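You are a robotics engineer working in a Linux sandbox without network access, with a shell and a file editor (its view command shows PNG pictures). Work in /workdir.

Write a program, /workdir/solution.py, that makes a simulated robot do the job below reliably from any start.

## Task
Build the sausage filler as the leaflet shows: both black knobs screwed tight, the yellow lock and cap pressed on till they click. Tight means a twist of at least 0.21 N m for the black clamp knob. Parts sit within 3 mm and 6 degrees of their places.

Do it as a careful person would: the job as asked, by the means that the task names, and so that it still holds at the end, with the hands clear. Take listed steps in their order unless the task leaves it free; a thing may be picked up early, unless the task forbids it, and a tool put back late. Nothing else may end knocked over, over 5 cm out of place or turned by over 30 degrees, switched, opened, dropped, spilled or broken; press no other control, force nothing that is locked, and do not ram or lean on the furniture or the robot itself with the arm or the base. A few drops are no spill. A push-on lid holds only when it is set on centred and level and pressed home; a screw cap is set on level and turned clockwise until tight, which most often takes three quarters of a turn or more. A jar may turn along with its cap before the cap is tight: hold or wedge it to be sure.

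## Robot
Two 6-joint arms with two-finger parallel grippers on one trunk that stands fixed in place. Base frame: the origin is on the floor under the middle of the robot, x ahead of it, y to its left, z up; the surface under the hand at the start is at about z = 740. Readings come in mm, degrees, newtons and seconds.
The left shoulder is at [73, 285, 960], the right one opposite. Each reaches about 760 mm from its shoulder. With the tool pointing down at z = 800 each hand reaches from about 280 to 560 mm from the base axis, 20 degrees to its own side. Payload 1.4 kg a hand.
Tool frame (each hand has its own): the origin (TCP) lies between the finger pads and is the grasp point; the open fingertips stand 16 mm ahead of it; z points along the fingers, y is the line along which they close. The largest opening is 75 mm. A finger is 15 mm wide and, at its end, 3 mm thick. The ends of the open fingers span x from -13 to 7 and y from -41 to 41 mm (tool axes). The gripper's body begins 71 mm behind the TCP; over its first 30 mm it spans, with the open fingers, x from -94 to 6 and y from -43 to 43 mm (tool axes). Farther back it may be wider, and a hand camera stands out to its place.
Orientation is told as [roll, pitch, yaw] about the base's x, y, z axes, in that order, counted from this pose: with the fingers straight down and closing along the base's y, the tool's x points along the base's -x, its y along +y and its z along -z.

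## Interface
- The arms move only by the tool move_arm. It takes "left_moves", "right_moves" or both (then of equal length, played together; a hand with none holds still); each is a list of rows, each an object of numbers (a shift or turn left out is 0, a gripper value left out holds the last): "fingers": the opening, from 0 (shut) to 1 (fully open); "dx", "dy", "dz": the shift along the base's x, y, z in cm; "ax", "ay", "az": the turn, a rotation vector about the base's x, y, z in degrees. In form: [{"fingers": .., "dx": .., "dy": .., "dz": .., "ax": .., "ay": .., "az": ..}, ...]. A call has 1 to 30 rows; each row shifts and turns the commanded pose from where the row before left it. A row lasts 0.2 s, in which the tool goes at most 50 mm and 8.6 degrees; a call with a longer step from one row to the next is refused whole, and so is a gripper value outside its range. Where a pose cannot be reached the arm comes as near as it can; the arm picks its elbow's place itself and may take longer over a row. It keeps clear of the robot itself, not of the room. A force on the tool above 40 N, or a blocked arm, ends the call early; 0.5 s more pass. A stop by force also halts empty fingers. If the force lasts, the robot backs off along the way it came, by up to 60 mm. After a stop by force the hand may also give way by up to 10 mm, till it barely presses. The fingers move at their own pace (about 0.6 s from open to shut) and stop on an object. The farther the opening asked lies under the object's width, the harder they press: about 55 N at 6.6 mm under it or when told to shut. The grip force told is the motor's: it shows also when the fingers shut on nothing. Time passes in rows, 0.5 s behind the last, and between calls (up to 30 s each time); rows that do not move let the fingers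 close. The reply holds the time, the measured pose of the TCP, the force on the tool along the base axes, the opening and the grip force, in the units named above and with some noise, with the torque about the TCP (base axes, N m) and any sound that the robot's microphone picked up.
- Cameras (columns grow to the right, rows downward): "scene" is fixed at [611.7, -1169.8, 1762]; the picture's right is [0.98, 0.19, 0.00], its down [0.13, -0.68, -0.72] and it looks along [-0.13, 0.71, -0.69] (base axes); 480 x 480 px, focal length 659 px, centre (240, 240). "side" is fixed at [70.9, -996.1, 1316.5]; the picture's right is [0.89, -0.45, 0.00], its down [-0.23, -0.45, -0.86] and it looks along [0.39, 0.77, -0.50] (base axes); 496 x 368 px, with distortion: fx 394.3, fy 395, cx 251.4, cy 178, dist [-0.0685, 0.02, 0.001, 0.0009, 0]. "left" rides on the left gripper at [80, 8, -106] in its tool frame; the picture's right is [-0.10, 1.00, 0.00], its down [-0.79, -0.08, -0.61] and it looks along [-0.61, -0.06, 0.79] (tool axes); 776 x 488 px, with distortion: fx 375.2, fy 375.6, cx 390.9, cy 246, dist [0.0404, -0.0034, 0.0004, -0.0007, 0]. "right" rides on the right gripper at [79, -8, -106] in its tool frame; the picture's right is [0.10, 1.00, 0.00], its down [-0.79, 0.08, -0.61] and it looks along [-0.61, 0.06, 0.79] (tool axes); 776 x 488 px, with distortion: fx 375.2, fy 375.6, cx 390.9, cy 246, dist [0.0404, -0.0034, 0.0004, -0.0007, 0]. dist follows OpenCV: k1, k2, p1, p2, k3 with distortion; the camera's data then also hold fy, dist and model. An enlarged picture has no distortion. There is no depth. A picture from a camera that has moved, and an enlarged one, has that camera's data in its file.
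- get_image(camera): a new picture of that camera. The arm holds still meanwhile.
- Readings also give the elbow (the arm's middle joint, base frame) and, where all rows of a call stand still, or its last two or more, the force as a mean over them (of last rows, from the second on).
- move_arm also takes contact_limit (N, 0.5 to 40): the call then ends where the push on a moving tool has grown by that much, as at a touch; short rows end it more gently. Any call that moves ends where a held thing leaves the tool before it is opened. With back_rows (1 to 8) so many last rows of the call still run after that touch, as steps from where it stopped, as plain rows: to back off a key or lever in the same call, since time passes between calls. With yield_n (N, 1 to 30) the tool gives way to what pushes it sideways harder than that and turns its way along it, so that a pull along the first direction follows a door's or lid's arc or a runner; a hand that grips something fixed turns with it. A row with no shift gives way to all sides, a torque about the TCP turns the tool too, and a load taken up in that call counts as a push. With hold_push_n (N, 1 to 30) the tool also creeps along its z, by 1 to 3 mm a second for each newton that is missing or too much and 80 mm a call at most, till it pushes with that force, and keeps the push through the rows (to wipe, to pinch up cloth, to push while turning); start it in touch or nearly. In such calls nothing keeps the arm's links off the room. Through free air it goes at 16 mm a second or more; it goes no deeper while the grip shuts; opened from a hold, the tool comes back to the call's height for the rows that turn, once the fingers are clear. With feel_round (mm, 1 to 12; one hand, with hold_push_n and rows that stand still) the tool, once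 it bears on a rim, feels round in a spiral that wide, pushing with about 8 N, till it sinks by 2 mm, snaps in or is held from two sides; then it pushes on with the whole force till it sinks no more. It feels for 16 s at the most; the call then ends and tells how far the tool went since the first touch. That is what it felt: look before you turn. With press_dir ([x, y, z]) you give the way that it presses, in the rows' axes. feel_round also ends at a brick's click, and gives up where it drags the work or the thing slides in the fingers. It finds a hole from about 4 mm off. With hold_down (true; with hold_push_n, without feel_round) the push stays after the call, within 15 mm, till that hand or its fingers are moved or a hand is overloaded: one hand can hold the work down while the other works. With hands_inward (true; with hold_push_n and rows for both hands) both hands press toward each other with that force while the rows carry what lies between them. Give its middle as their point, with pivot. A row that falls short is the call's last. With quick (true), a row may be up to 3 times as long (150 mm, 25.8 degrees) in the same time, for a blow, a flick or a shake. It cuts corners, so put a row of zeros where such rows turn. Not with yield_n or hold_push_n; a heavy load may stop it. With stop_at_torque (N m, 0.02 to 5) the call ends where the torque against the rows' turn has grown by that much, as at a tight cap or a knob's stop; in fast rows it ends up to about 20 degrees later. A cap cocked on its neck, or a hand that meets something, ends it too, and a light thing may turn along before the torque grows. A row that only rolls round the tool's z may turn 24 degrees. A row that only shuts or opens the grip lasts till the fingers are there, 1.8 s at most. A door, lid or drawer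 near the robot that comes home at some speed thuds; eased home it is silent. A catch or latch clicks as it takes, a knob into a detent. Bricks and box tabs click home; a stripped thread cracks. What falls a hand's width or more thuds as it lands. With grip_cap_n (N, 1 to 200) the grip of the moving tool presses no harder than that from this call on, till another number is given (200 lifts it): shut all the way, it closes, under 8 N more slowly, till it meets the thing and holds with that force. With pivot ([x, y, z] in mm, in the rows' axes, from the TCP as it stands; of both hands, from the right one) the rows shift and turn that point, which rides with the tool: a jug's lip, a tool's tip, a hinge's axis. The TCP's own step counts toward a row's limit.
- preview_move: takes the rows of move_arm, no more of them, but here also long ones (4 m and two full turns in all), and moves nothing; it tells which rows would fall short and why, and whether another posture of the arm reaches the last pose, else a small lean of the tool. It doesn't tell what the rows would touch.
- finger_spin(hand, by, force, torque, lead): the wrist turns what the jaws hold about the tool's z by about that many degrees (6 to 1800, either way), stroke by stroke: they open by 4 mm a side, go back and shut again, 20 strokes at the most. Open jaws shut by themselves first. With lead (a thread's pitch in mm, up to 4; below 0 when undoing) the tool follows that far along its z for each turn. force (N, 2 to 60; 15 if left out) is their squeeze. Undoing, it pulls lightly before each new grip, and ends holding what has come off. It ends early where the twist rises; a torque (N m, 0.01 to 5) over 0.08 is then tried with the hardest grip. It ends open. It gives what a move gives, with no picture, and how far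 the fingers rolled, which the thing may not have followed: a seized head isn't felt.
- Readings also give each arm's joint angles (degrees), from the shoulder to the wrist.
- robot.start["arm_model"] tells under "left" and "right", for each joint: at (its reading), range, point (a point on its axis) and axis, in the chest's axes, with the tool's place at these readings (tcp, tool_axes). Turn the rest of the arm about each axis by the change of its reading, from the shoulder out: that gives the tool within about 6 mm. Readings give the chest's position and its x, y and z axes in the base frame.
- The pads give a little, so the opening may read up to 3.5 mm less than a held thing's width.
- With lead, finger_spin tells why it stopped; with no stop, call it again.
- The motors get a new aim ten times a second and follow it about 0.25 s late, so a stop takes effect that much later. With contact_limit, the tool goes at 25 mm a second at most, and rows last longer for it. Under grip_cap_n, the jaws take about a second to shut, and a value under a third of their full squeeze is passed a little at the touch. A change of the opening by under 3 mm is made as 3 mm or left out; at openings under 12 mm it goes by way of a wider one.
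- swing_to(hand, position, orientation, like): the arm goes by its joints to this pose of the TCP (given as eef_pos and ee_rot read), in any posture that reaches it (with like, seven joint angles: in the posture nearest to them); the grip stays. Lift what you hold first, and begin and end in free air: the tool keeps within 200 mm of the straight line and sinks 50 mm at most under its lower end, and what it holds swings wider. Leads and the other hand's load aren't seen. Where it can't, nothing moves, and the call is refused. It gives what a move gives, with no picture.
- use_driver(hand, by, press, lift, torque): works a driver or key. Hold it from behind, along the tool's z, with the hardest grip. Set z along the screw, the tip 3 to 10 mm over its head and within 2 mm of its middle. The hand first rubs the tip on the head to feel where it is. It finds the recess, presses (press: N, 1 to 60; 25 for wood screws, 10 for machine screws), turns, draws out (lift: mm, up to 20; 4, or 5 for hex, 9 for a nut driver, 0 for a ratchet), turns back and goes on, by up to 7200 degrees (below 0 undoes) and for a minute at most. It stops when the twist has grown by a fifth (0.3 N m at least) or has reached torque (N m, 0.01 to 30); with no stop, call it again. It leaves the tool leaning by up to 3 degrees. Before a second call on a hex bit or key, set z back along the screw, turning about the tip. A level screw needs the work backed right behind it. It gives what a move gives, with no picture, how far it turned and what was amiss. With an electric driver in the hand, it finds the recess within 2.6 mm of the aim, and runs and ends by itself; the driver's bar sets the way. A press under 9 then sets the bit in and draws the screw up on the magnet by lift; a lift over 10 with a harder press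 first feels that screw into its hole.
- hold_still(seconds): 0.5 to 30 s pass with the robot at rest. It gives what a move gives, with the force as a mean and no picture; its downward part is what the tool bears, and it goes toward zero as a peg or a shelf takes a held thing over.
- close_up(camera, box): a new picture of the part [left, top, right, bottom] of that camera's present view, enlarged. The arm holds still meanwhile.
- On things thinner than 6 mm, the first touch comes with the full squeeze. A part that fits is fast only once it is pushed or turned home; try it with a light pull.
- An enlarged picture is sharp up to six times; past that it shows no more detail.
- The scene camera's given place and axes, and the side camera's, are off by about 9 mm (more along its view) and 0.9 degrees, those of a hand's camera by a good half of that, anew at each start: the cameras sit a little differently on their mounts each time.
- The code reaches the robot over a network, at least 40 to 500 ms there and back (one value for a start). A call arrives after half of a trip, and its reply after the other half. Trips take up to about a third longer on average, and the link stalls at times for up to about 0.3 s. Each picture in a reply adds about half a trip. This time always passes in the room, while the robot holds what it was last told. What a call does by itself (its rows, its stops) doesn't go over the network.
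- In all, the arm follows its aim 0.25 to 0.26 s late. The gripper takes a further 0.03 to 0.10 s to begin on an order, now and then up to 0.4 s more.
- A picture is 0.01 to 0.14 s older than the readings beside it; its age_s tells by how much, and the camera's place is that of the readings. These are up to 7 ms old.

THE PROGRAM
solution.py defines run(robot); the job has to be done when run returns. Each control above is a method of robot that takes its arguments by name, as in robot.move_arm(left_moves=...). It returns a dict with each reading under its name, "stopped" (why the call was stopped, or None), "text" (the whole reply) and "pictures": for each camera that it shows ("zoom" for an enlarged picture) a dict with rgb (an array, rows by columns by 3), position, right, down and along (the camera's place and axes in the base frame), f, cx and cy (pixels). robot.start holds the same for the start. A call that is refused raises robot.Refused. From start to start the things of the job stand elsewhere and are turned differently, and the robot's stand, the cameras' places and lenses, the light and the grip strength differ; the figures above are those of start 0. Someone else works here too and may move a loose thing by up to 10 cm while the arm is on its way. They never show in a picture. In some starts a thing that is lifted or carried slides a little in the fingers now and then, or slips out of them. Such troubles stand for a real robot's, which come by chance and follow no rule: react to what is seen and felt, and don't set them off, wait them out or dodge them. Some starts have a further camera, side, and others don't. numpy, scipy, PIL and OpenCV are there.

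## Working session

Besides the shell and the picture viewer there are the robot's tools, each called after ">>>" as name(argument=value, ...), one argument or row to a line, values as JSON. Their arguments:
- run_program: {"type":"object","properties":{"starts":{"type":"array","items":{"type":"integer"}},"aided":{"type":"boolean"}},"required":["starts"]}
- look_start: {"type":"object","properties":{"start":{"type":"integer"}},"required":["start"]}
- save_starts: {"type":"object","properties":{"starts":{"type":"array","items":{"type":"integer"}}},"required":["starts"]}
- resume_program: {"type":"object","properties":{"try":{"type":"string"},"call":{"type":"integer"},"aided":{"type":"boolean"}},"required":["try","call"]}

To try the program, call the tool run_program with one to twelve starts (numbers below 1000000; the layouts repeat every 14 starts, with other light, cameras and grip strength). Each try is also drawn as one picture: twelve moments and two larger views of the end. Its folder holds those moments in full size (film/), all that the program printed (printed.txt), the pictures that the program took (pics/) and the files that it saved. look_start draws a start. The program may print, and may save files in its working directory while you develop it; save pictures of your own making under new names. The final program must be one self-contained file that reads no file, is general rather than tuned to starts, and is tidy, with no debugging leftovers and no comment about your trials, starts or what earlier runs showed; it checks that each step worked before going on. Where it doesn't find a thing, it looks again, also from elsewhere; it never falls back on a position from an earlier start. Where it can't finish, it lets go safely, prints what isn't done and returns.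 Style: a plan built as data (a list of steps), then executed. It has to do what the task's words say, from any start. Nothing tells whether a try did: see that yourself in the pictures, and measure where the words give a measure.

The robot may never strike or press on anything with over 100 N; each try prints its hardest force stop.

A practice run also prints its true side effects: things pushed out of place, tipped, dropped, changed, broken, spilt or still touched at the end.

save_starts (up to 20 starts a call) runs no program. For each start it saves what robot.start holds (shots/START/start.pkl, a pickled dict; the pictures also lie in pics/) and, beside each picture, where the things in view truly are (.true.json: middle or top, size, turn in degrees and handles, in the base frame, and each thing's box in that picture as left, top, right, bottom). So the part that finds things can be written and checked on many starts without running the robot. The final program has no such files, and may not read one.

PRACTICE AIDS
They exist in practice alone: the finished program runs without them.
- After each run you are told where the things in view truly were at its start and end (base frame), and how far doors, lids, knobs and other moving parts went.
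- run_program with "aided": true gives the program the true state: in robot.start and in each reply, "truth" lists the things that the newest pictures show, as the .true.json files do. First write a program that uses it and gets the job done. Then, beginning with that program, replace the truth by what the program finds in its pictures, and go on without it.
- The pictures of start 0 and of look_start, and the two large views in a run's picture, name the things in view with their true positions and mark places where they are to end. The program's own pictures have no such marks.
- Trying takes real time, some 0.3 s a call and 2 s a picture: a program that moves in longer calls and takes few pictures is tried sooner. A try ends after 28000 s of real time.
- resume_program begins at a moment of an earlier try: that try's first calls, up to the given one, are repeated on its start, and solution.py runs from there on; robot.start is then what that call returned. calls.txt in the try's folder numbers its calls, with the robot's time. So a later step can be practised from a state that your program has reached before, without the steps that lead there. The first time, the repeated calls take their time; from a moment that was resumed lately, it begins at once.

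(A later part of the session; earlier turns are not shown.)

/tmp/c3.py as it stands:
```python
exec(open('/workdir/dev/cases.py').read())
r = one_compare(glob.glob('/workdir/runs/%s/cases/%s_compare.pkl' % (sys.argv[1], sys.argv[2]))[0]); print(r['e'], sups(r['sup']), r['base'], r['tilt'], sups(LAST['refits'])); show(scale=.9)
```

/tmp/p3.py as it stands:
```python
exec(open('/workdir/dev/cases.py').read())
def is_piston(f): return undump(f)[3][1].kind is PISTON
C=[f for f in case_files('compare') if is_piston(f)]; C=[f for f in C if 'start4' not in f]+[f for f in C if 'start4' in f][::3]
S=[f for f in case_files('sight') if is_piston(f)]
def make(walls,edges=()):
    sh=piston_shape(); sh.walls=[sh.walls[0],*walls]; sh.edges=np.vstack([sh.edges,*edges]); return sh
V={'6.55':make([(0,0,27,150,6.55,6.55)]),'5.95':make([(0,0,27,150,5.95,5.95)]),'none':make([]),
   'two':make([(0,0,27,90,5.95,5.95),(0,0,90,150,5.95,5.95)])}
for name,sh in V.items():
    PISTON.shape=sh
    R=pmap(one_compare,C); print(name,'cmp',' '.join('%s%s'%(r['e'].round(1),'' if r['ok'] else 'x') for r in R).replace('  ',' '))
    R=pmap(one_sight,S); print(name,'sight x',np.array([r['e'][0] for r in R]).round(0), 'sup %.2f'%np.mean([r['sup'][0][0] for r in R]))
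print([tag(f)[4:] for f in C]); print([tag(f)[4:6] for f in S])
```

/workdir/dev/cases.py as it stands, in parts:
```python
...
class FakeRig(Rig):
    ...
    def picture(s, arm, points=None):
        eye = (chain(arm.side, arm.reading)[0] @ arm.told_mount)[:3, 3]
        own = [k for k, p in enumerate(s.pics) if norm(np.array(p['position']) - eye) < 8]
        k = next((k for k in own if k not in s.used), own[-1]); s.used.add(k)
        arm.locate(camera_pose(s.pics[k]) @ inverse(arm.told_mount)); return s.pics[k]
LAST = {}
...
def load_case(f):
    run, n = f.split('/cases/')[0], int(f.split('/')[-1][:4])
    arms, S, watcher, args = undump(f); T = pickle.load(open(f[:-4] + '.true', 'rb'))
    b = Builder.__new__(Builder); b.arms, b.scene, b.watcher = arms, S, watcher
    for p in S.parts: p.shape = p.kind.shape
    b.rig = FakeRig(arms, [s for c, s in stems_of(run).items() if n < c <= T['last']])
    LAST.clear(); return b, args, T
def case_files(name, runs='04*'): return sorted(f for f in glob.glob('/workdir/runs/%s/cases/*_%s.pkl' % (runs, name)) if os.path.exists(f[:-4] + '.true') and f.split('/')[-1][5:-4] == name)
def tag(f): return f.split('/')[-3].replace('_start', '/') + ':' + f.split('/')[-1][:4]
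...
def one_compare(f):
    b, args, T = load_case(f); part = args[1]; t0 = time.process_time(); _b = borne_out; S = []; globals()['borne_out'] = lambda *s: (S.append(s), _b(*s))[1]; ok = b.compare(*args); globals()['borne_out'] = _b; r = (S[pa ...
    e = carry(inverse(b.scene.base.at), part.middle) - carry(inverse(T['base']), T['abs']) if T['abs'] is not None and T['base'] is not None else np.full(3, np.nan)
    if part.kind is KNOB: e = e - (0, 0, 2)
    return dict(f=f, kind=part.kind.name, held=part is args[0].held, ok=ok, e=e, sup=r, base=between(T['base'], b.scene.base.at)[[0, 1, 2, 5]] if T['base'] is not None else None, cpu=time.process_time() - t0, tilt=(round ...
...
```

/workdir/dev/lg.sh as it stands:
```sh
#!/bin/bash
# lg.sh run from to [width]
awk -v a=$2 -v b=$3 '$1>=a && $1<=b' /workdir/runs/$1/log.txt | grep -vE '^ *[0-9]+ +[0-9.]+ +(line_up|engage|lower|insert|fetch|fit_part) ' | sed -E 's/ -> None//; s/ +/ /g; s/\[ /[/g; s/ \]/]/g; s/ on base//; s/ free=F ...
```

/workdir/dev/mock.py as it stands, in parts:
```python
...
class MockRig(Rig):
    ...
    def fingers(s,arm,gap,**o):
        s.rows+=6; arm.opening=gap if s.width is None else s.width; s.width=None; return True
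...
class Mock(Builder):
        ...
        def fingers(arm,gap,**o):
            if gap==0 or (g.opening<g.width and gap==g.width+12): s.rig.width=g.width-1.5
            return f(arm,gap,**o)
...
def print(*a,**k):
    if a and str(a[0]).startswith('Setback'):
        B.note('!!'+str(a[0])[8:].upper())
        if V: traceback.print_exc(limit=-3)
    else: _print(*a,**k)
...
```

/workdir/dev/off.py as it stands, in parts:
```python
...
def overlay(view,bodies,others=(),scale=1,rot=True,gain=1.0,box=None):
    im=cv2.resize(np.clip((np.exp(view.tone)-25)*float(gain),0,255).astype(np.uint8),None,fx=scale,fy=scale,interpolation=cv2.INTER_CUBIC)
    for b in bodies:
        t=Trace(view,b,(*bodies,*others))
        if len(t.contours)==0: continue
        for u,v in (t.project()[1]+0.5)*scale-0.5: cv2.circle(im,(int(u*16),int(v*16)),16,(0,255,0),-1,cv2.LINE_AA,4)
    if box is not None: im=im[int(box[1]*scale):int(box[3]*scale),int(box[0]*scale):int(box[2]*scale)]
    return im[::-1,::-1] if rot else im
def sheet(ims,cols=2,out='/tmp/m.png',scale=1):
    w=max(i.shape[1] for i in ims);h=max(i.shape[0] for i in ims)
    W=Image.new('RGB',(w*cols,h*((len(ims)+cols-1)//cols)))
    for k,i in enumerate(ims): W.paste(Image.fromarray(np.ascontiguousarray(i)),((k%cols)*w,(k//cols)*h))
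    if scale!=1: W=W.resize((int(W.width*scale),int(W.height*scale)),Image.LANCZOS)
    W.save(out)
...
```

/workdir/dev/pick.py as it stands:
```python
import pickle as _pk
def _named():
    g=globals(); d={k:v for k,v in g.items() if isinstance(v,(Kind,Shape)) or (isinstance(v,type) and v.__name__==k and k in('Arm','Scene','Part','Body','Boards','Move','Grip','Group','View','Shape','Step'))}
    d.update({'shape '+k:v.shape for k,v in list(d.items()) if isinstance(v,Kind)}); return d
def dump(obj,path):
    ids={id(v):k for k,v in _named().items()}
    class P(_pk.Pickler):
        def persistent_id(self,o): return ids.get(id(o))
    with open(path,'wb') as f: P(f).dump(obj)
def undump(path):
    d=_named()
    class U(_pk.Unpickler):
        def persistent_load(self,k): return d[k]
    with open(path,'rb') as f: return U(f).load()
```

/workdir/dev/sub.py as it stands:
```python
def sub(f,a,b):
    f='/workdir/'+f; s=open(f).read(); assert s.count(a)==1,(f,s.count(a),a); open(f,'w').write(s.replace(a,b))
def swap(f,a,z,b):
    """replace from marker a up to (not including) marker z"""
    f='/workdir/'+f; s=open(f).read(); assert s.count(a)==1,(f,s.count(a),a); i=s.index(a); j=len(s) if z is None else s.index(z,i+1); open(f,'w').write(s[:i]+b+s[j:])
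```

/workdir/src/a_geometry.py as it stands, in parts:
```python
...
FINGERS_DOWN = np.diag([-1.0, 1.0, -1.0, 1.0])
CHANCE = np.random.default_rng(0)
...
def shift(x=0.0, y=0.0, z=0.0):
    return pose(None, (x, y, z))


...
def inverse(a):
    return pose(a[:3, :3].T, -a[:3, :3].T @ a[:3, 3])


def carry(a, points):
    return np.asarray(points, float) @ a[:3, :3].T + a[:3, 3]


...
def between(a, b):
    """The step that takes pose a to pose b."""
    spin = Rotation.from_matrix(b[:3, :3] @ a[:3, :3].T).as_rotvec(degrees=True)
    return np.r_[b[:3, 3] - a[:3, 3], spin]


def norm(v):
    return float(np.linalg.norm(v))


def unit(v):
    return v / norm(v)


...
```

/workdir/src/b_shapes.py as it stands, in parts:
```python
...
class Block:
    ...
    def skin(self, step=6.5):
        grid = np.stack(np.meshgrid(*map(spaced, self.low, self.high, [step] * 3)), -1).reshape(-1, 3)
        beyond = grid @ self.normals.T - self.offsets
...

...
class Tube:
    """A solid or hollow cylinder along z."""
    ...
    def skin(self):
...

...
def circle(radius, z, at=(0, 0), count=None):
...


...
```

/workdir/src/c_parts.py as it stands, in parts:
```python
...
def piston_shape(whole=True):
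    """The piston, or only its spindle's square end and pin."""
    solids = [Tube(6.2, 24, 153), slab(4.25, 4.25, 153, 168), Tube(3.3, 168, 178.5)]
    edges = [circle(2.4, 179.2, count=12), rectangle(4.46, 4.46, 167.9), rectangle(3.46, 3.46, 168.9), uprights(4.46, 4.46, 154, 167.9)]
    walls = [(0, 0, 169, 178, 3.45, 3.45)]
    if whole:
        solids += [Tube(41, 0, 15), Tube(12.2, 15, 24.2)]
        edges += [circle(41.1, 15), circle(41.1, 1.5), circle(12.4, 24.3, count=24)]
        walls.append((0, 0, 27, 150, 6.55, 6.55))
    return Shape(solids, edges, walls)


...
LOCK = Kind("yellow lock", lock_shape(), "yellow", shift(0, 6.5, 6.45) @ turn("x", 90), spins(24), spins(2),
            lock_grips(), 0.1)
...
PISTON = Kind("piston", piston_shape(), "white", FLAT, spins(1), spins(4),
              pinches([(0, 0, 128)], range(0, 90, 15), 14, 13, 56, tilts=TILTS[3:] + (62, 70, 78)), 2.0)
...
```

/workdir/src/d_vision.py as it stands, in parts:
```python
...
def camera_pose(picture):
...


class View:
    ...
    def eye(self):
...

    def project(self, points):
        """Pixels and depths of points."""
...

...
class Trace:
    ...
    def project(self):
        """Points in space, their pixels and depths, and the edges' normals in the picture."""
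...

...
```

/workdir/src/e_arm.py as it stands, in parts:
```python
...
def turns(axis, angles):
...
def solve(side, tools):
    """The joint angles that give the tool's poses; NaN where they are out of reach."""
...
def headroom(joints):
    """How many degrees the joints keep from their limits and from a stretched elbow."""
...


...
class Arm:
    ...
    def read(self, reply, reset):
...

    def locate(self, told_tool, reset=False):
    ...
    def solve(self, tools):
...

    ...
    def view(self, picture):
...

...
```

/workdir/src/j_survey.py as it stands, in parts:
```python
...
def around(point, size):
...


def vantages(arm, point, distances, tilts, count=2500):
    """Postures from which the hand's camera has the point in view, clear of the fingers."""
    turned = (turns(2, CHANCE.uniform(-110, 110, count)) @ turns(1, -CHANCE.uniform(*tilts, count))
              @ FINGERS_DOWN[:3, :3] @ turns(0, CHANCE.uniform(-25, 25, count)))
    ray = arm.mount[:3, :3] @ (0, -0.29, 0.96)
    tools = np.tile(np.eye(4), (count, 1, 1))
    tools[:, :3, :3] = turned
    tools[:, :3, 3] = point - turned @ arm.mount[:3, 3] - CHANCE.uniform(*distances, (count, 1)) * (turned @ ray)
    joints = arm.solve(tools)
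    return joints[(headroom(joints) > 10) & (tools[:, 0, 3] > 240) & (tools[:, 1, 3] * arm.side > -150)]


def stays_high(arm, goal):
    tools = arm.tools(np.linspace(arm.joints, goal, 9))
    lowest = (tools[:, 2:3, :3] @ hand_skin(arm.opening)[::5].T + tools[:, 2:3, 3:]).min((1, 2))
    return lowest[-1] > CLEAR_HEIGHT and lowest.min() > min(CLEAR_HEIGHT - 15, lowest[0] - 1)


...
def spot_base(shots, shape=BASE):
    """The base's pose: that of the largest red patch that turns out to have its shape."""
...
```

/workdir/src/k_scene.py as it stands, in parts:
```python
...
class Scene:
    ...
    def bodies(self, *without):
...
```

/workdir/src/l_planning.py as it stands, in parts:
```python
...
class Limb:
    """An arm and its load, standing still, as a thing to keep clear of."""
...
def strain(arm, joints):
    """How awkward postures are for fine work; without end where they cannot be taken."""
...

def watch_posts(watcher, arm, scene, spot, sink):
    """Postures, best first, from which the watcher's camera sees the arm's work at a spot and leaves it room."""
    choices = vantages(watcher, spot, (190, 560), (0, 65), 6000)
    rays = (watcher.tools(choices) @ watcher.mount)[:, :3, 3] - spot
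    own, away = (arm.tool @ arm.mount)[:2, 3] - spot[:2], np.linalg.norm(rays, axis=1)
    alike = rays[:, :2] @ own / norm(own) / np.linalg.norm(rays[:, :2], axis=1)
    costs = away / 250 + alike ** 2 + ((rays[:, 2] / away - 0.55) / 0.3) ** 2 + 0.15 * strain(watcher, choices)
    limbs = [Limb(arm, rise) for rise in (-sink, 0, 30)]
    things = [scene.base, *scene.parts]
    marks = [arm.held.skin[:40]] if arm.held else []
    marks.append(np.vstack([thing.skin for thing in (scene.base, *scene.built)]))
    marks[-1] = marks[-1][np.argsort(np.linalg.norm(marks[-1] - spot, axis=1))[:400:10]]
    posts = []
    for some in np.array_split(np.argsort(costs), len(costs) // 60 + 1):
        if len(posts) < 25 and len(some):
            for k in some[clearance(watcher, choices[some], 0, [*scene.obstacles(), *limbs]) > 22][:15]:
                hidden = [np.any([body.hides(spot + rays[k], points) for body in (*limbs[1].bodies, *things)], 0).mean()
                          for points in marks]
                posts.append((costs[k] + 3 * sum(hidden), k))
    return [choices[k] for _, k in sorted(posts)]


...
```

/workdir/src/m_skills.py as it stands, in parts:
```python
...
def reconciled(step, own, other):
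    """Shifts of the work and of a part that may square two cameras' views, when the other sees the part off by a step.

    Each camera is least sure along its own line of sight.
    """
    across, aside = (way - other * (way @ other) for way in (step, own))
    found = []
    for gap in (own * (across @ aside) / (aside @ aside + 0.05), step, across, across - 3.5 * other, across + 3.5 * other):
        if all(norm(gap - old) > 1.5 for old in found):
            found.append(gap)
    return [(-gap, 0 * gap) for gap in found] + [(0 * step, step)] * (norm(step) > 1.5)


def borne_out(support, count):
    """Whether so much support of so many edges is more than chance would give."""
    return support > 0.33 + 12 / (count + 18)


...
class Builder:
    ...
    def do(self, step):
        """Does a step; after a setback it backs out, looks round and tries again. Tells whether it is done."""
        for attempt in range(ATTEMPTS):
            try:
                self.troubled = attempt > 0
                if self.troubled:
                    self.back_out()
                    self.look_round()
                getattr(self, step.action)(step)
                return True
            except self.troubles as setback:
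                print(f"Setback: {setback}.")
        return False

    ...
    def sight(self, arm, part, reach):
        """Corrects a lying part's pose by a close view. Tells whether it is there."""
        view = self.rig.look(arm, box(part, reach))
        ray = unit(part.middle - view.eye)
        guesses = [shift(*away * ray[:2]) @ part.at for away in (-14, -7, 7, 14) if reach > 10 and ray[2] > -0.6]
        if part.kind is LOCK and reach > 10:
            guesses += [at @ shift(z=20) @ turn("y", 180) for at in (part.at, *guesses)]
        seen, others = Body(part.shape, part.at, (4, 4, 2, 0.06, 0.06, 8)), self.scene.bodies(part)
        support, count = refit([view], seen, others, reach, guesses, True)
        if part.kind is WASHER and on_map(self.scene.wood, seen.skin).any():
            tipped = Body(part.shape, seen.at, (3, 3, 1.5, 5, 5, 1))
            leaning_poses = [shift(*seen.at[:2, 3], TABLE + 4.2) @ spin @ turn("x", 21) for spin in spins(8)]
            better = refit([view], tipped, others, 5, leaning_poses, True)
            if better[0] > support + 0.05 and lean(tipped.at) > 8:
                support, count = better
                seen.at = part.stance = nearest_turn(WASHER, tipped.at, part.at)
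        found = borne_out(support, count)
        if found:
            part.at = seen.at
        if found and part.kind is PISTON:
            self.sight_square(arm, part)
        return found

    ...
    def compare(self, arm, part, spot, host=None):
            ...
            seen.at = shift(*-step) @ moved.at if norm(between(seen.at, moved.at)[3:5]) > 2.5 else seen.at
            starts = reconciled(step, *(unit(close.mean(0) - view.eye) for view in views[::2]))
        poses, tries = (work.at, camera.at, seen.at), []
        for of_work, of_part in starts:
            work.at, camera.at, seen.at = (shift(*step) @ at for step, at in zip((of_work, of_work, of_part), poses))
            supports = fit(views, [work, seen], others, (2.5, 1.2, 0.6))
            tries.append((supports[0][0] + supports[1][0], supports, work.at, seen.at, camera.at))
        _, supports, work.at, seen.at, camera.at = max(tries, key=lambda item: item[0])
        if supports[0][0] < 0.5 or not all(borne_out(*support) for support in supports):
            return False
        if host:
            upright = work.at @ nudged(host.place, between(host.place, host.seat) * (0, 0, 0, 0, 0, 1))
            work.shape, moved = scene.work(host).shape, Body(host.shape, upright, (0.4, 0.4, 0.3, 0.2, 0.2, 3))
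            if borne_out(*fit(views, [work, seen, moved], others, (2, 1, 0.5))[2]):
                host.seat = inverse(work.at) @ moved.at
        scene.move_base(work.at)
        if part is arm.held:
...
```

```bash
cd /workdir && export OMP_NUM_THREADS=1 OPENBLAS_NUM_THREADS=1 && python3 - <<'EOF'
exec(open('/workdir/dev/sub.py').read())
sub('src/c_parts.py','Tube(6.2, 24, 153)','Tube(5.8, 24, 153)'); sub('src/c_parts.py','(0, 0, 27, 150, 6.55, 6.55)','(0, 0, 27, 150, 5.95, 5.95)')
EOF
sed -i "s/^V=.*/V={'5.95':make([(0,0,27,150,5.95,5.95)]),/" /tmp/p3.py && python3 /tmp/p3.py | head -4; python3 /tmp/c3.py 041_start12 0415
```

```text
5.95 cmp [-0.5 2.1 1.3] [-1.6 2.2 1.5] [ 5.5 10.1 -4.1] [-0.9 2.1 0.9] [-1.5 1.8 0.9] [ 2.4 2.9 -1.4] [-1.1 0.9 1.2] [-1.4 2.1 1.9] [-0.1 0.7 -2.2] [-0.9 -0.9 0.1] [-0.7 -0.6 0.9] [-0.8 -1.7 0.4] [-0.3 -0.8 0.8] [ 0.7 0.1 -0.7] [-0.5 -0.  0.5] [-0.6 -1.6 2.1] [-9.4 -3.7 8.7] [-9. -3.6 5.9] [-8.3 -2.3 5.4]
5.95 sight x [-1.  0. -0.  1.  7.  6.  6.  6.  0. -2. 12.  6.  3. 11.  1.  3.] sup 0.59
two cmp [-1.1 2.9 1.8] [-1.6 2.3 1.5] [ 2.2 1.8 -0.4] [-0.9 2.2 1. ] [-2.6 2.9 1.9] [ 0.6 0.9 -0.7] [-0.3 -0.3 0.5] [-0.4 0.4 0.9] [ 0.6 0.6 -2.3] [-1. -0.9 0.2] [-0.6 -0.8 0.8] [-0.8 -1.9 0.4] [-0.5 -0.9 0.8] [ 0.8 0. -0.6] [-2.9 -1.9 1.9] [-3.2 -3.2 3.4] [-9.2 -3.6 5.5] [-8.8 -3.5 6. ] [-5.4 -0.3 3.4]
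two sight x [-4.  1. -2.  1.  6.  5.  6.  5. -0. -2. 10. -0. -2. 11.  4.  4.] sup 0.60
[-1.6  2.2  1.5] 0.67/564 0.72/373 [ 6.4  0.  -3.  -0.7] (0.2, 0.0) 0.71/61 0.78/20 0.73/294 0.73/267
```

View /tmp/m.png

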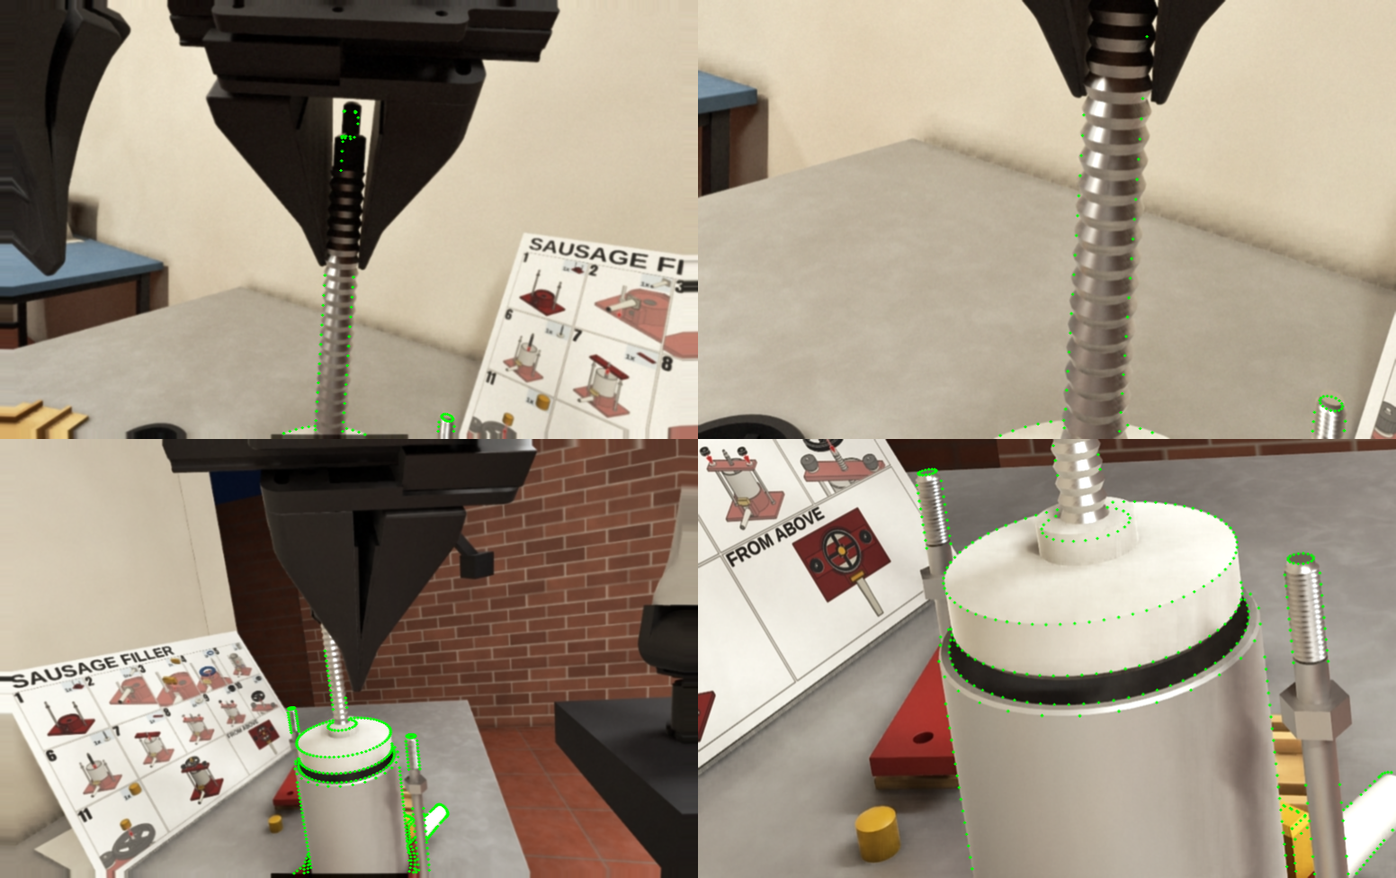

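```bash
cd /workdir && export OMP_NUM_THREADS=1 OPENBLAS_NUM_THREADS=1 && cat > /tmp/p4.py <<'EOF'
exec(open('/workdir/dev/cases.py').read())
ims=[]
for run,n in (('041_start12','0415'),('041_start3','0348'),('041_start2','0260'),('041_start4','0430')):
    f='/workdir/runs/%s/cases/%s_compare.pkl'%(run,n); r=one_compare(f); views,bodies,others,_=LAST['fit']; v=views[3]
    seen=bodies[1]; p=v.project(carry(seen.at,(0,0,8)))[0]; s=v.focal[0]/v.project(seen.middle)[1]*52
    box=np.array([max(p[0]-s,0),max(p[1]-s*.75,0),p[0]+s,p[1]+s*.75])
    im=overlay(v,bodies,others,scale=2,box=box); ims.append(cv2.resize(np.ascontiguousarray(im),(720,540)))
    print(r['e'],r['tilt'],unit(carry(inverse(bodies[0].at),v.eye)-(0,0,175)), norm(v.eye-seen.at[:3,3]))
sheet(ims,2)
EOF
python3 /tmp/p4.py
```

```text
[-1.6  2.2  1.5] (0.2, 0.0) [-0.7  0.6  0.4] 309.03466709492193Traceback (most recent call last):
  File "/tmp/p4.py", line 4, in <module>
    f='/workdir/runs/%s/cases/%s_compare.pkl'%(run,n); r=one_compare(f); views,bodies,others,_=LAST['fit']; v=views[3]
                                                         ~~~~~~~~~~~^^^
  File "<string>", line 40, in one_compare
  File "/workdir/src/m_skills.py", line 306, in compare
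    far = [rig.look(self.watcher, np.vstack([box(scene.base, 0), box(part, 0)])), rig.look(self.watcher, close)]
                                             ~~~^^^^^^^^^^^^^^^
TypeError: 'numpy.ndarray' object is not callable
```

View /tmp/m.png

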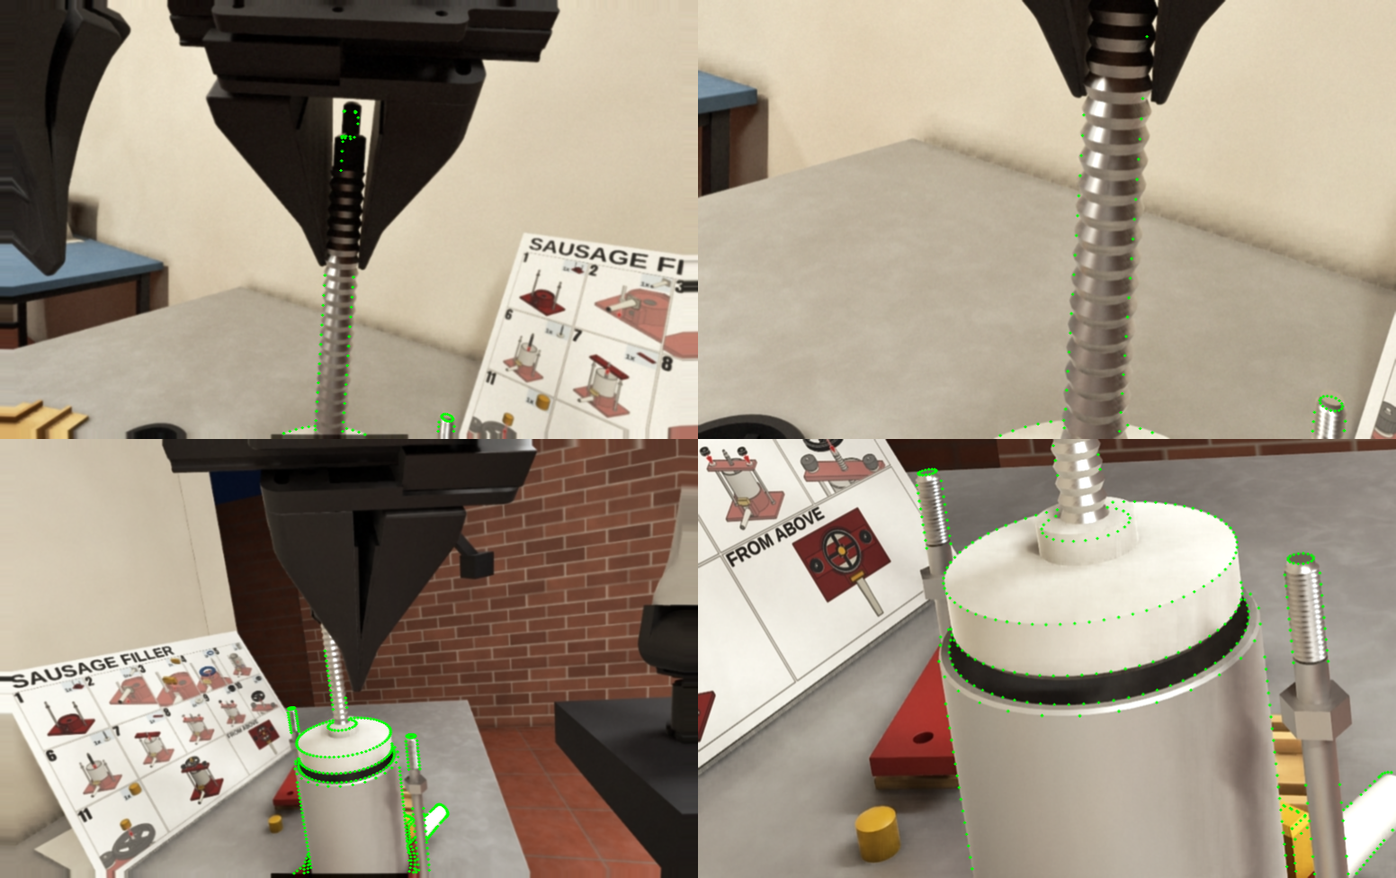

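```bash
cd /workdir && export OMP_NUM_THREADS=1 OPENBLAS_NUM_THREADS=1 && sed -i 's/    box=np.array/    bx=np.array/; s/box=box)/box=bx)/' /tmp/p4.py && python3 /tmp/p4.py
```

```text
[-1.6  2.2  1.5] (0.2, 0.0) [-0.7  0.6  0.4] 309.03466709492193
[-0.7 -0.6  0.9] (0.7, 0.0) [-0.7 -0.4  0.5] 332.362238547698
[-1.4  2.1  1.9] (0.4, 0.0) [-0.6  0.6  0.5] 343.61635583199825
[-0.5 -0.   0.5] (1.3, 1.0) [-0.7 -0.5  0.4] 316.87927045972134
```

View /tmp/m.png

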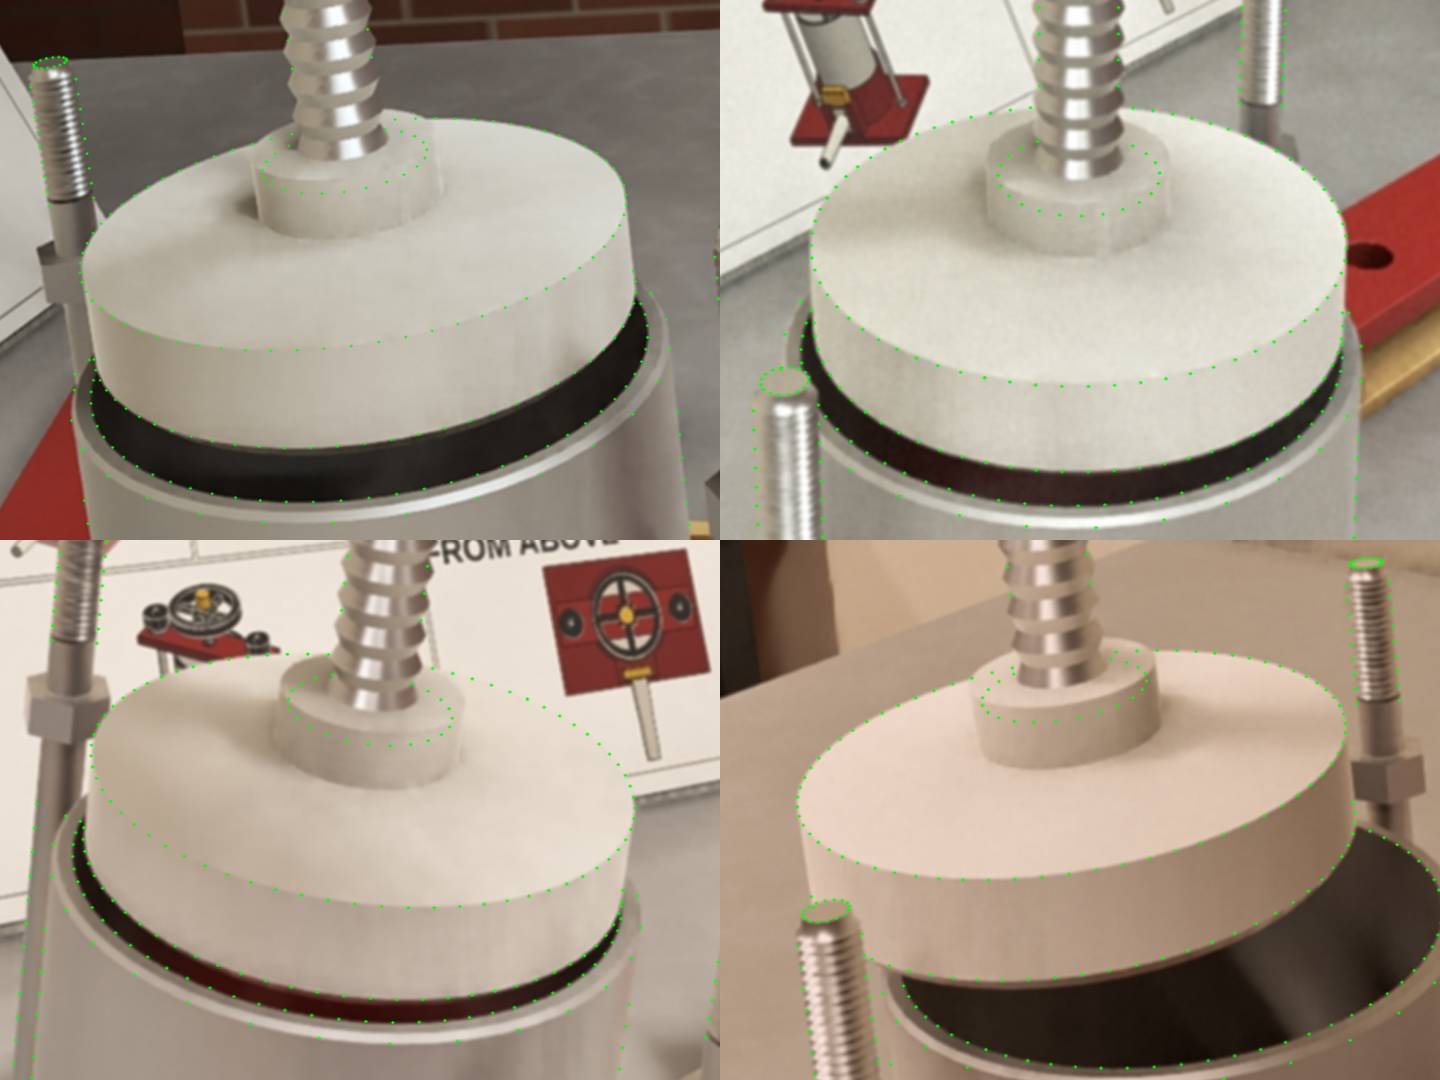

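```bash
cd /workdir && export OMP_NUM_THREADS=1 OPENBLAS_NUM_THREADS=1 && python3 - <<'EOF'
exec(open('/workdir/dev/sub.py').read())
sub('src/c_parts.py','solids += [Tube(41, 0, 15), Tube(12.2, 15, 24.2)]','solids += [Tube(41.2, 0, 14.9), Tube(13.8, 15, 24.9)]')
sub('src/c_parts.py','edges += [circle(41.1, 15), circle(41.1, 1.5), circle(12.4, 24.3, count=24)]','edges += [circle(41.35, 15), circle(41.35, 1.3), circle(14, 25, count=30)]')
EOF
sed -i "s/^   'two'.*/}/" /tmp/p3.py; python3 /tmp/p3.py | head -2;  python3 /tmp/p4.py
```

```text
5.95 cmp [0.6 1.1 0.9] [-1.  1.7 1.4] [ 5.4 9.9 -4.1] [0.7 0.7 0.2] [-1.  1.5 0.9] [ 2.4 2.9 -1.4] [ 0.1 -0.3 0.5] [-0.4 1.  1.3] [-0.1 0.7 -2.2] [-0.7 -0.  0. ] [-0.  0.2 0.5] [-0.4 -0.3 0.2] [-0.  0.1 0.6] [ 0.7 0.1 -0.8] [0.1 0.2 0.4] [-1.1 -1.7 2.2] [-7.7 -3.3 4.9] [-7.3 -2.6 5.3] [-7.7 -2.3 5.1]
5.95 sight x [-1.  0. -0.  1.  7.  6.  6.  6.  0. -2. 12.  6.  3. 11.  1.  3.] sup 0.60
[-1.   1.7  1.4] (0.2, 0.0) [-0.7  0.6  0.4] 309.90778613308294
[-0.   0.2  0.5] (1.1, 0.0) [-0.7 -0.4  0.5] 333.4658526962063
[-0.4  1.   1.3] (0.4, 0.0) [-0.6  0.6  0.5] 345.3139919303257
[0.1 0.2 0.4] (1.2, 1.0) [-0.7 -0.5  0.4] 317.8569806797275
```

```bash
cd /workdir && export OMP_NUM_THREADS=1 OPENBLAS_NUM_THREADS=1 && python3 /tmp/c3.py 041_start4 0503; python3 /tmp/c3.py 041_start12 0439; dev/lg.sh 041_start12 405 440 170 | grep -v 'drive\|settle'
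```

```text
[-7.7 -3.3  4.9] 0.51/490 0.73/338 [ 4.4  5.5 -5.   0.5] (1.1, 1.0) 0.67/37 0.61/28 0.62/291 0.79/268
[ 5.4  9.9 -4.1] 0.65/615 0.61/210 [-2.1 -4.2  2.  -0.8] (0.9, 0.0) 0.78/178 0.83/306 0.41/126
 406 825.8 sight_held right 6 -> True sup 0.74/50 open 13.2 err [4.9 -1.7 1.9] tilt 2.5
 406 825.8 =take -> True opening 13.2
 408 831.4 sight_held right 8 -> True sup 0.64/52 open 13.2 err [4.6 -0.3 1.4] tilt 1.1
 409 838.6 watch right [0 0 169.1] 124 left
 411 838.6 sight_held right 4 <<run_path>.View object at 0x7f861630b850> -> True sup 0.67/53 open 13.2 err [7.3 1.2 1.9] tilt 2.7
 413 838.6 compare right piston [0 0 169.1] -> True sup 0.68/538 0.65/355 true [-2.6 -6.5 276] relerr [-0.7 2.4 1.5] base [5.8 -1.9 -2.3 -0.7] tilt 2.1/2 yaw 0.0/-180
 414 843.7 glide right [410.4 -169.2 1041.6] 4 -> True miss [0.5 0.6 -5.6 -0.4 0.3 -0.1] F [-5 -2 -5]
 417 845.3 sight_held right 4 <<run_path>.View object at 0x7f86267bde50> -> True sup 0.65/69 open 13.2 err [8.9 3.3 -0.5] tilt 2.2
 419 845.3 compare right piston [0 0 169.1] barrel -> True sup 0.73/359 0.71/371 0.93/197 true [2.6 -3.5 261] relerr [-1 1.6 1] base [6.2 -0.9 -1.4 -0.6] tilt 0.5/0 yaw -
 425 858.3 dip miss [-0.1 -0.4 -1 0.1 0.3 -0] dq [0.14, 1.51, -0.01, -0.11, 0.2, -0.03] F [-5 -3 -4]
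 425 858.3 =engage -> [-0.9 -0.1 59.1] offset [-1.1 -0.4 105.1 -1.4 1.1 0.4]
 426 861.3 glide right [409.8 -167.7 1019] 5 force=[0 0 0] -> True miss [-0.2 0.3 -2.7 0 -0.3 -0.1] F [6 1 0]
 427 863.8 glide right [409.7 -167.8 1007.6] 5 force=[0 0 0] -> True miss [0.4 -0.4 -4.1 -0.1 -0.1 0.1] F [7 -0 1]
 428 866.2 glide right [409.6 -167.5 997.7] 5 force=[0 0 0] -> True miss [-0.2 -0.4 -3.2 0.2 -0.1 0.1] F [1 -1 1]
 429 868.6 glide right [409.9 -167.6 986.8] 5 force=[0 0 0] -> True miss [0.6 -0.7 -2.4 0 -0 -0.1] F [0 1 1]
 430 871 glide right [409.6 -167.3 975.2] 5 force=[0 0 0] -> True miss [0.1 -0 -2.7 -0.1 0 -0.1] F [-0 1 0]
 431 873.4 glide right [409.9 -167.4 963.9] 5 force=[0 0 0] -> True miss [-0.4 0.4 -3.1 0 0.1 0.1] F [-0 2 1]
 432 875.9 glide right [410.3 -167.8 953.1] 5 force=[0 0 0] -> True miss [0.4 -0.4 -2.8 -0.1 -0 -0.2] F [-0 -0 2]
 433 878.3 glide right [410 -167.4 941.8] 5 force=[0 0 0] -> True miss [0.1 0.3 -3.1 -0.1 0 -0] F [0 -1 0]
 434 880.8 glide right [410.1 -167.6 931] 5 force=[0 0 0] -> True miss [0.6 -0.4 -3.1 0 -0 -0] F [0 -2 1]
 435 882.4 glide right [409.8 -167.5 927.9] 5 force=[0 0 0] -> True miss [0.3 -0.3 -3.5 -0 0.1 -0] F [0 -2 1]
 436 883.8 glide right [410 -167.5 927.9] 5 force=[-0 -0 -3] -> True miss [0 -0.6 -0.4 0.1 0.1 -0] F [1 -2 8]
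 436 883.8 =lower -> True offset [-0.3 0.6 0.4 -0 -0.2 0]
 437 885.2 glide right [409.9 -166.9 928.3] -> True miss [-0.1 -0.3 -0.2 0.1 0 0] F [0 -1 6]
 439 888.6 let_go right  30 
```

View /tmp/m.png

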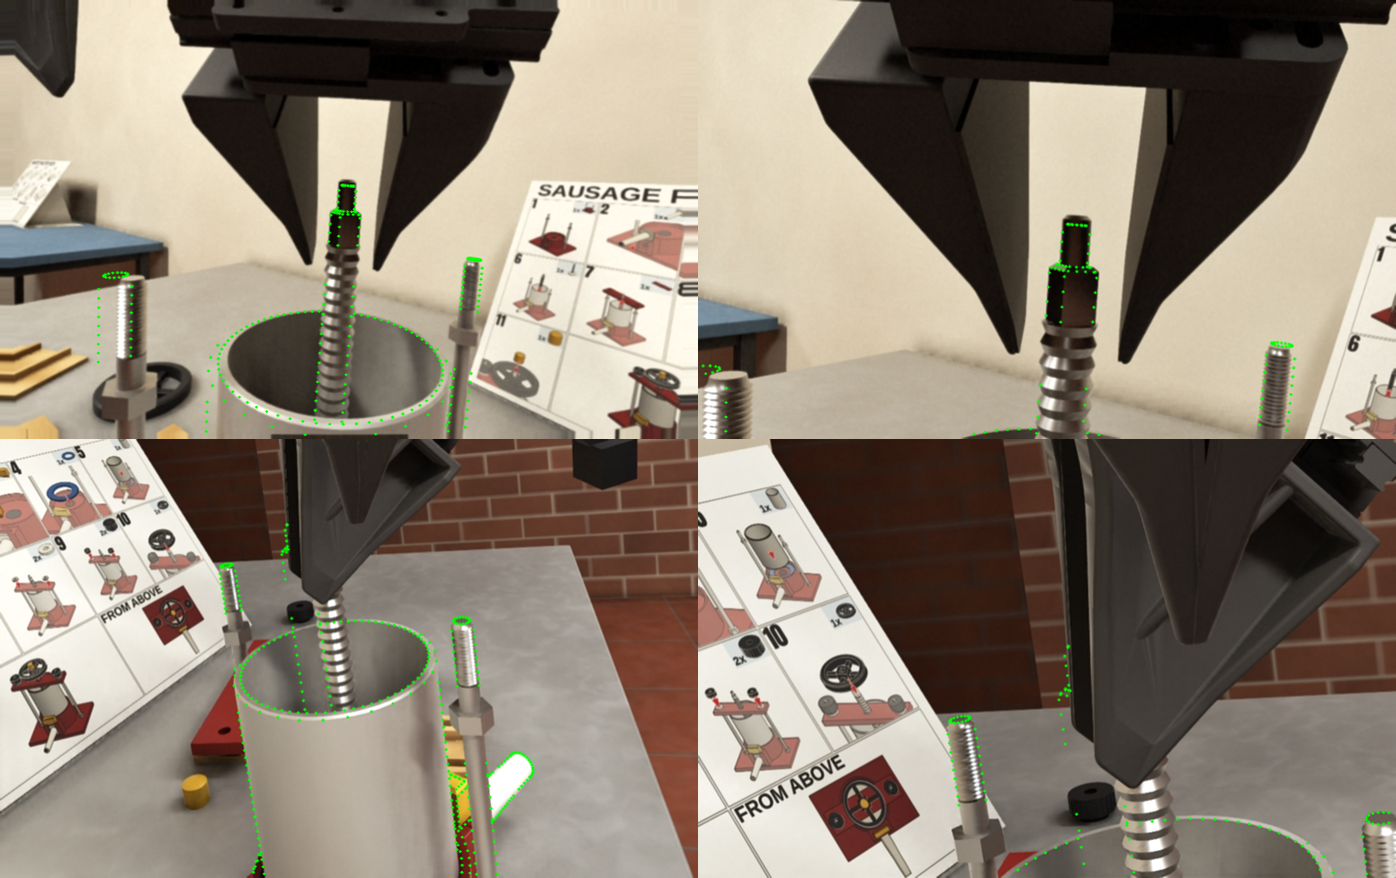

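```bash
cd /workdir && export OMP_NUM_THREADS=1 OPENBLAS_NUM_THREADS=1 && python3 - <<'EOF'
exec(open('/workdir/dev/sub.py').read())
M='src/m_skills.py'
sub(M,"if reach > 10 and ray[2] > -0.6]\n","]\n        guesses *= reach > 10 and ray[2] > -0.6 and part.kind is not PISTON\n".replace(']\n',']\n',1)) if False else None
swap(M,"        guesses = [shift(*away * ray[:2]) @ part.at for away","        if part.kind is LOCK and reach > 10:",
"""        unsure = reach > 10 and ray[2] > -0.6 and part.kind is not PISTON
        guesses = [shift(*away * ray[:2]) @ part.at for away in (-14, -7, 7, 14) if unsure]
""")
swap(M,"    found = []\n    for gap in (own *","\n\ndef borne_out",
"""    found = [0 * step]
    for gap in (own * (across @ aside) / (aside @ aside + 0.05), step, across, across - 3.5 * other, across + 3.5 * other):
        if all(norm(gap - old) > 1.5 for old in found):
            found.append(gap)
    return [(-gap, 0 * gap) for gap in found] + [(0 * step, step)] * (norm(step) > 1.5)
""")
sub(M,"if supports[0][0] < 0.5 or","if supports[0][0] < 0.58 or")
J='src/j_survey.py'
swap(J,"def vantages(","def stays_high",'''def vantages(arm, point, distances, tilts, count=2500, aims=((0, -0.3), (0, -0.3))):
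    """Postures from which the hand's camera has the point in view, somewhere between two aims in its picture."""
    turned = (turns(2, CHANCE.uniform(-110, 110, count)) @ turns(1, -CHANCE.uniform(*tilts, count))
              @ FINGERS_DOWN[:3, :3] @ turns(0, CHANCE.uniform(-25, 25, count)))
    rays = np.c_[CHANCE.uniform(*aims, (count, 2)), np.ones(count)]
    rays *= CHANCE.uniform(*distances, (count, 1)) / np.linalg.norm(rays, axis=1, keepdims=True)
    tools = np.tile(np.eye(4), (count, 1, 1))
    tools[:, :3, :3] = turned
    tools[:, :3, 3] = point - (turned @ carry(arm.mount, rays)[..., None])[..., 0]
    joints = arm.solve(tools)
    return joints[(headroom(joints) > 10) & (tools[:, 0, 3] > 240) & (tools[:, 1, 3] * arm.side > -150)]


''')
L='src/l_planning.py'
swap(L,"def watch_posts(","    posts = []",'''def framed(cameras, points):
    """The share of the points that a hand's camera, at each of these poses, has in its picture beside the shut fingers."""
    local = (points - cameras[:, None, :3, 3]) @ cameras[:, :3, :3]
    across, down = np.moveaxis(local[..., :2] / np.maximum(local[..., 2:], 1), -1, 0)
    return ((np.abs(across) < 0.95) & (np.abs(down) < 0.58) & (np.abs(across) > 0.8 * down + 0.15)).mean(1)


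def watch_posts(watcher, arm, scene, spot, sink):
    """New postures, best first, from which the watcher's camera sees the arm's work at a spot and leaves it room."""
    choices = vantages(watcher, spot, (190, 560), (0, 65), 12000, ((-0.6, -0.35), (0.6, 0.25)))
    cameras, work = watcher.tools(choices) @ watcher.mount, np.vstack([thing.skin for thing in (scene.base, *scene.built)])
    marks = [work[np.argsort(np.linalg.norm(work - spot, axis=1))[:400:10]]] + ([arm.held.skin[:40]] if arm.held else [])
    rays, own = cameras[:, :3, 3] - spot, unit((arm.tool @ arm.mount)[:2, 3] - spot[:2])
    away, novelty = np.linalg.norm(rays, axis=1), np.linalg.norm((cameras - watcher.tool @ watcher.mount)[:, :3, 3], axis=1)
    costs = (away / 250 + (rays[:, :2] @ own) ** 2 / (rays[:, :2] ** 2).sum(1) + ((rays[:, 2] / away - 0.55) / 0.3) ** 2
             + 0.15 * strain(watcher, choices) + 2 * np.exp(-(novelty / 90) ** 2)
             - 2 * framed(cameras, work[::len(work) // 60]) - 5 * framed(cameras, around(spot, np.array([35, 35, 20]))))
    limbs = [Limb(arm, rise) for rise in (-sink, 0, 30)]
    things = [scene.base, *scene.parts]
''')
EOF
cat > /tmp/l1.py <<'EOF'
exec(open('/workdir/dev/cases.py').read())
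for f in case_files('look_round'):
    b,args,T=load_case(f); pics=b.rig.pics; shots=[]
    for k,p in enumerate(pics):
        arm=b.arms[k%2]; arm.locate(camera_pose(p)@inverse(arm.told_mount),True); shots.append((arm,arm.sensed,p))
    out=[]; _s=sight_base; t0=time.time()
    def sight_base(view,spot,shape):
        s,c=_s(view,spot,shape); out.append('%.2f:%s'%(s,between(b.scene.base.at,view.camera.at@inverse(c))[[0,1,5]].round().astype(int)) if c is not None else '0'); return 0,c
    try: spot_base(shots,b.scene.work().shape)
    except Setback: pass
    sight_base=_s
    print(tag(f),len(b.scene.built),' '.join(out).replace('  ',' '),'%.0fs'%(time.time()-t0))
EOF
python3 /tmp/l1.py
```

```text
041/1:0316 2 0.81:[-2 0 0] 0.77:[-4 2 0] 0.74:[-2 0 0] 0.80:[-3 -1 0] 0.79:[-2 -2 0] 0.76:[-1 0 0] 0.76:[-6 -1 0] 0.38:[-32 -25 91] 10s
041/12:0796 9 0.19:[ 46 70 130] 0.79:[2 4 1] 0.74:[0 5 0] 0.26:[ 5 42 89] 0.78:[-3 2 0] 0.78:[-2 1 0] 0.50:[ -68 -361  -4] 0.75:[-3 0 0] 18s
041/20:0311 2 0.65:[1 5 0] 0.69:[ 1 -3 -1] 0.68:[ 1 3 -1] 0.63:[ 2 -5 0] 0.61:[4 5 0] 0.67:[-6 6 -1] 0.36:[-13 25 179] 0.62:[-2 -2 0] 10s
041/3:0144 1 0.82:[ 0 -2 0] 0.73:[-5 7 0] 0.71:[ 1 -1 0] 0.71:[-1 -1 0] 0.55:[ 15 -11  2] 0.20:[ 170 -254 -106] 0.20:[ 150 -280 165] 0.84:[-3 5 0] 8s
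041/4:0390 4 0.75:[-3 -1 0] 0.76:[-6 -2 0] 0.77:[-5 -1 0] 0.82:[-2 -1 -1] 0.24:[ 164 -292  97] 0.25:[ 246 -281  95] 0.26:[ 259 -225  4] 9s
041/8:0285 2 0.71:[-3 0 0] 0.75:[-2 2 0] 0.76:[-2 2 0] 0.80:[-2 -1 0] 0.77:[-1 0 0] 0.76:[-3 0 -1] 0.66:[-5 -3 0] 0.81:[-1 -5 0] 9s
041/9:0268 1 0.61:[  1  -5 -174] 0.82:[1 2 0] 0.79:[1 2 0] 0.75:[1 2 0] 0.69:[0 3 0] 0.87:[ 1 -1 0] 0.75:[-4 7 0] 0.69:[ 0 -2 0] 7s
```

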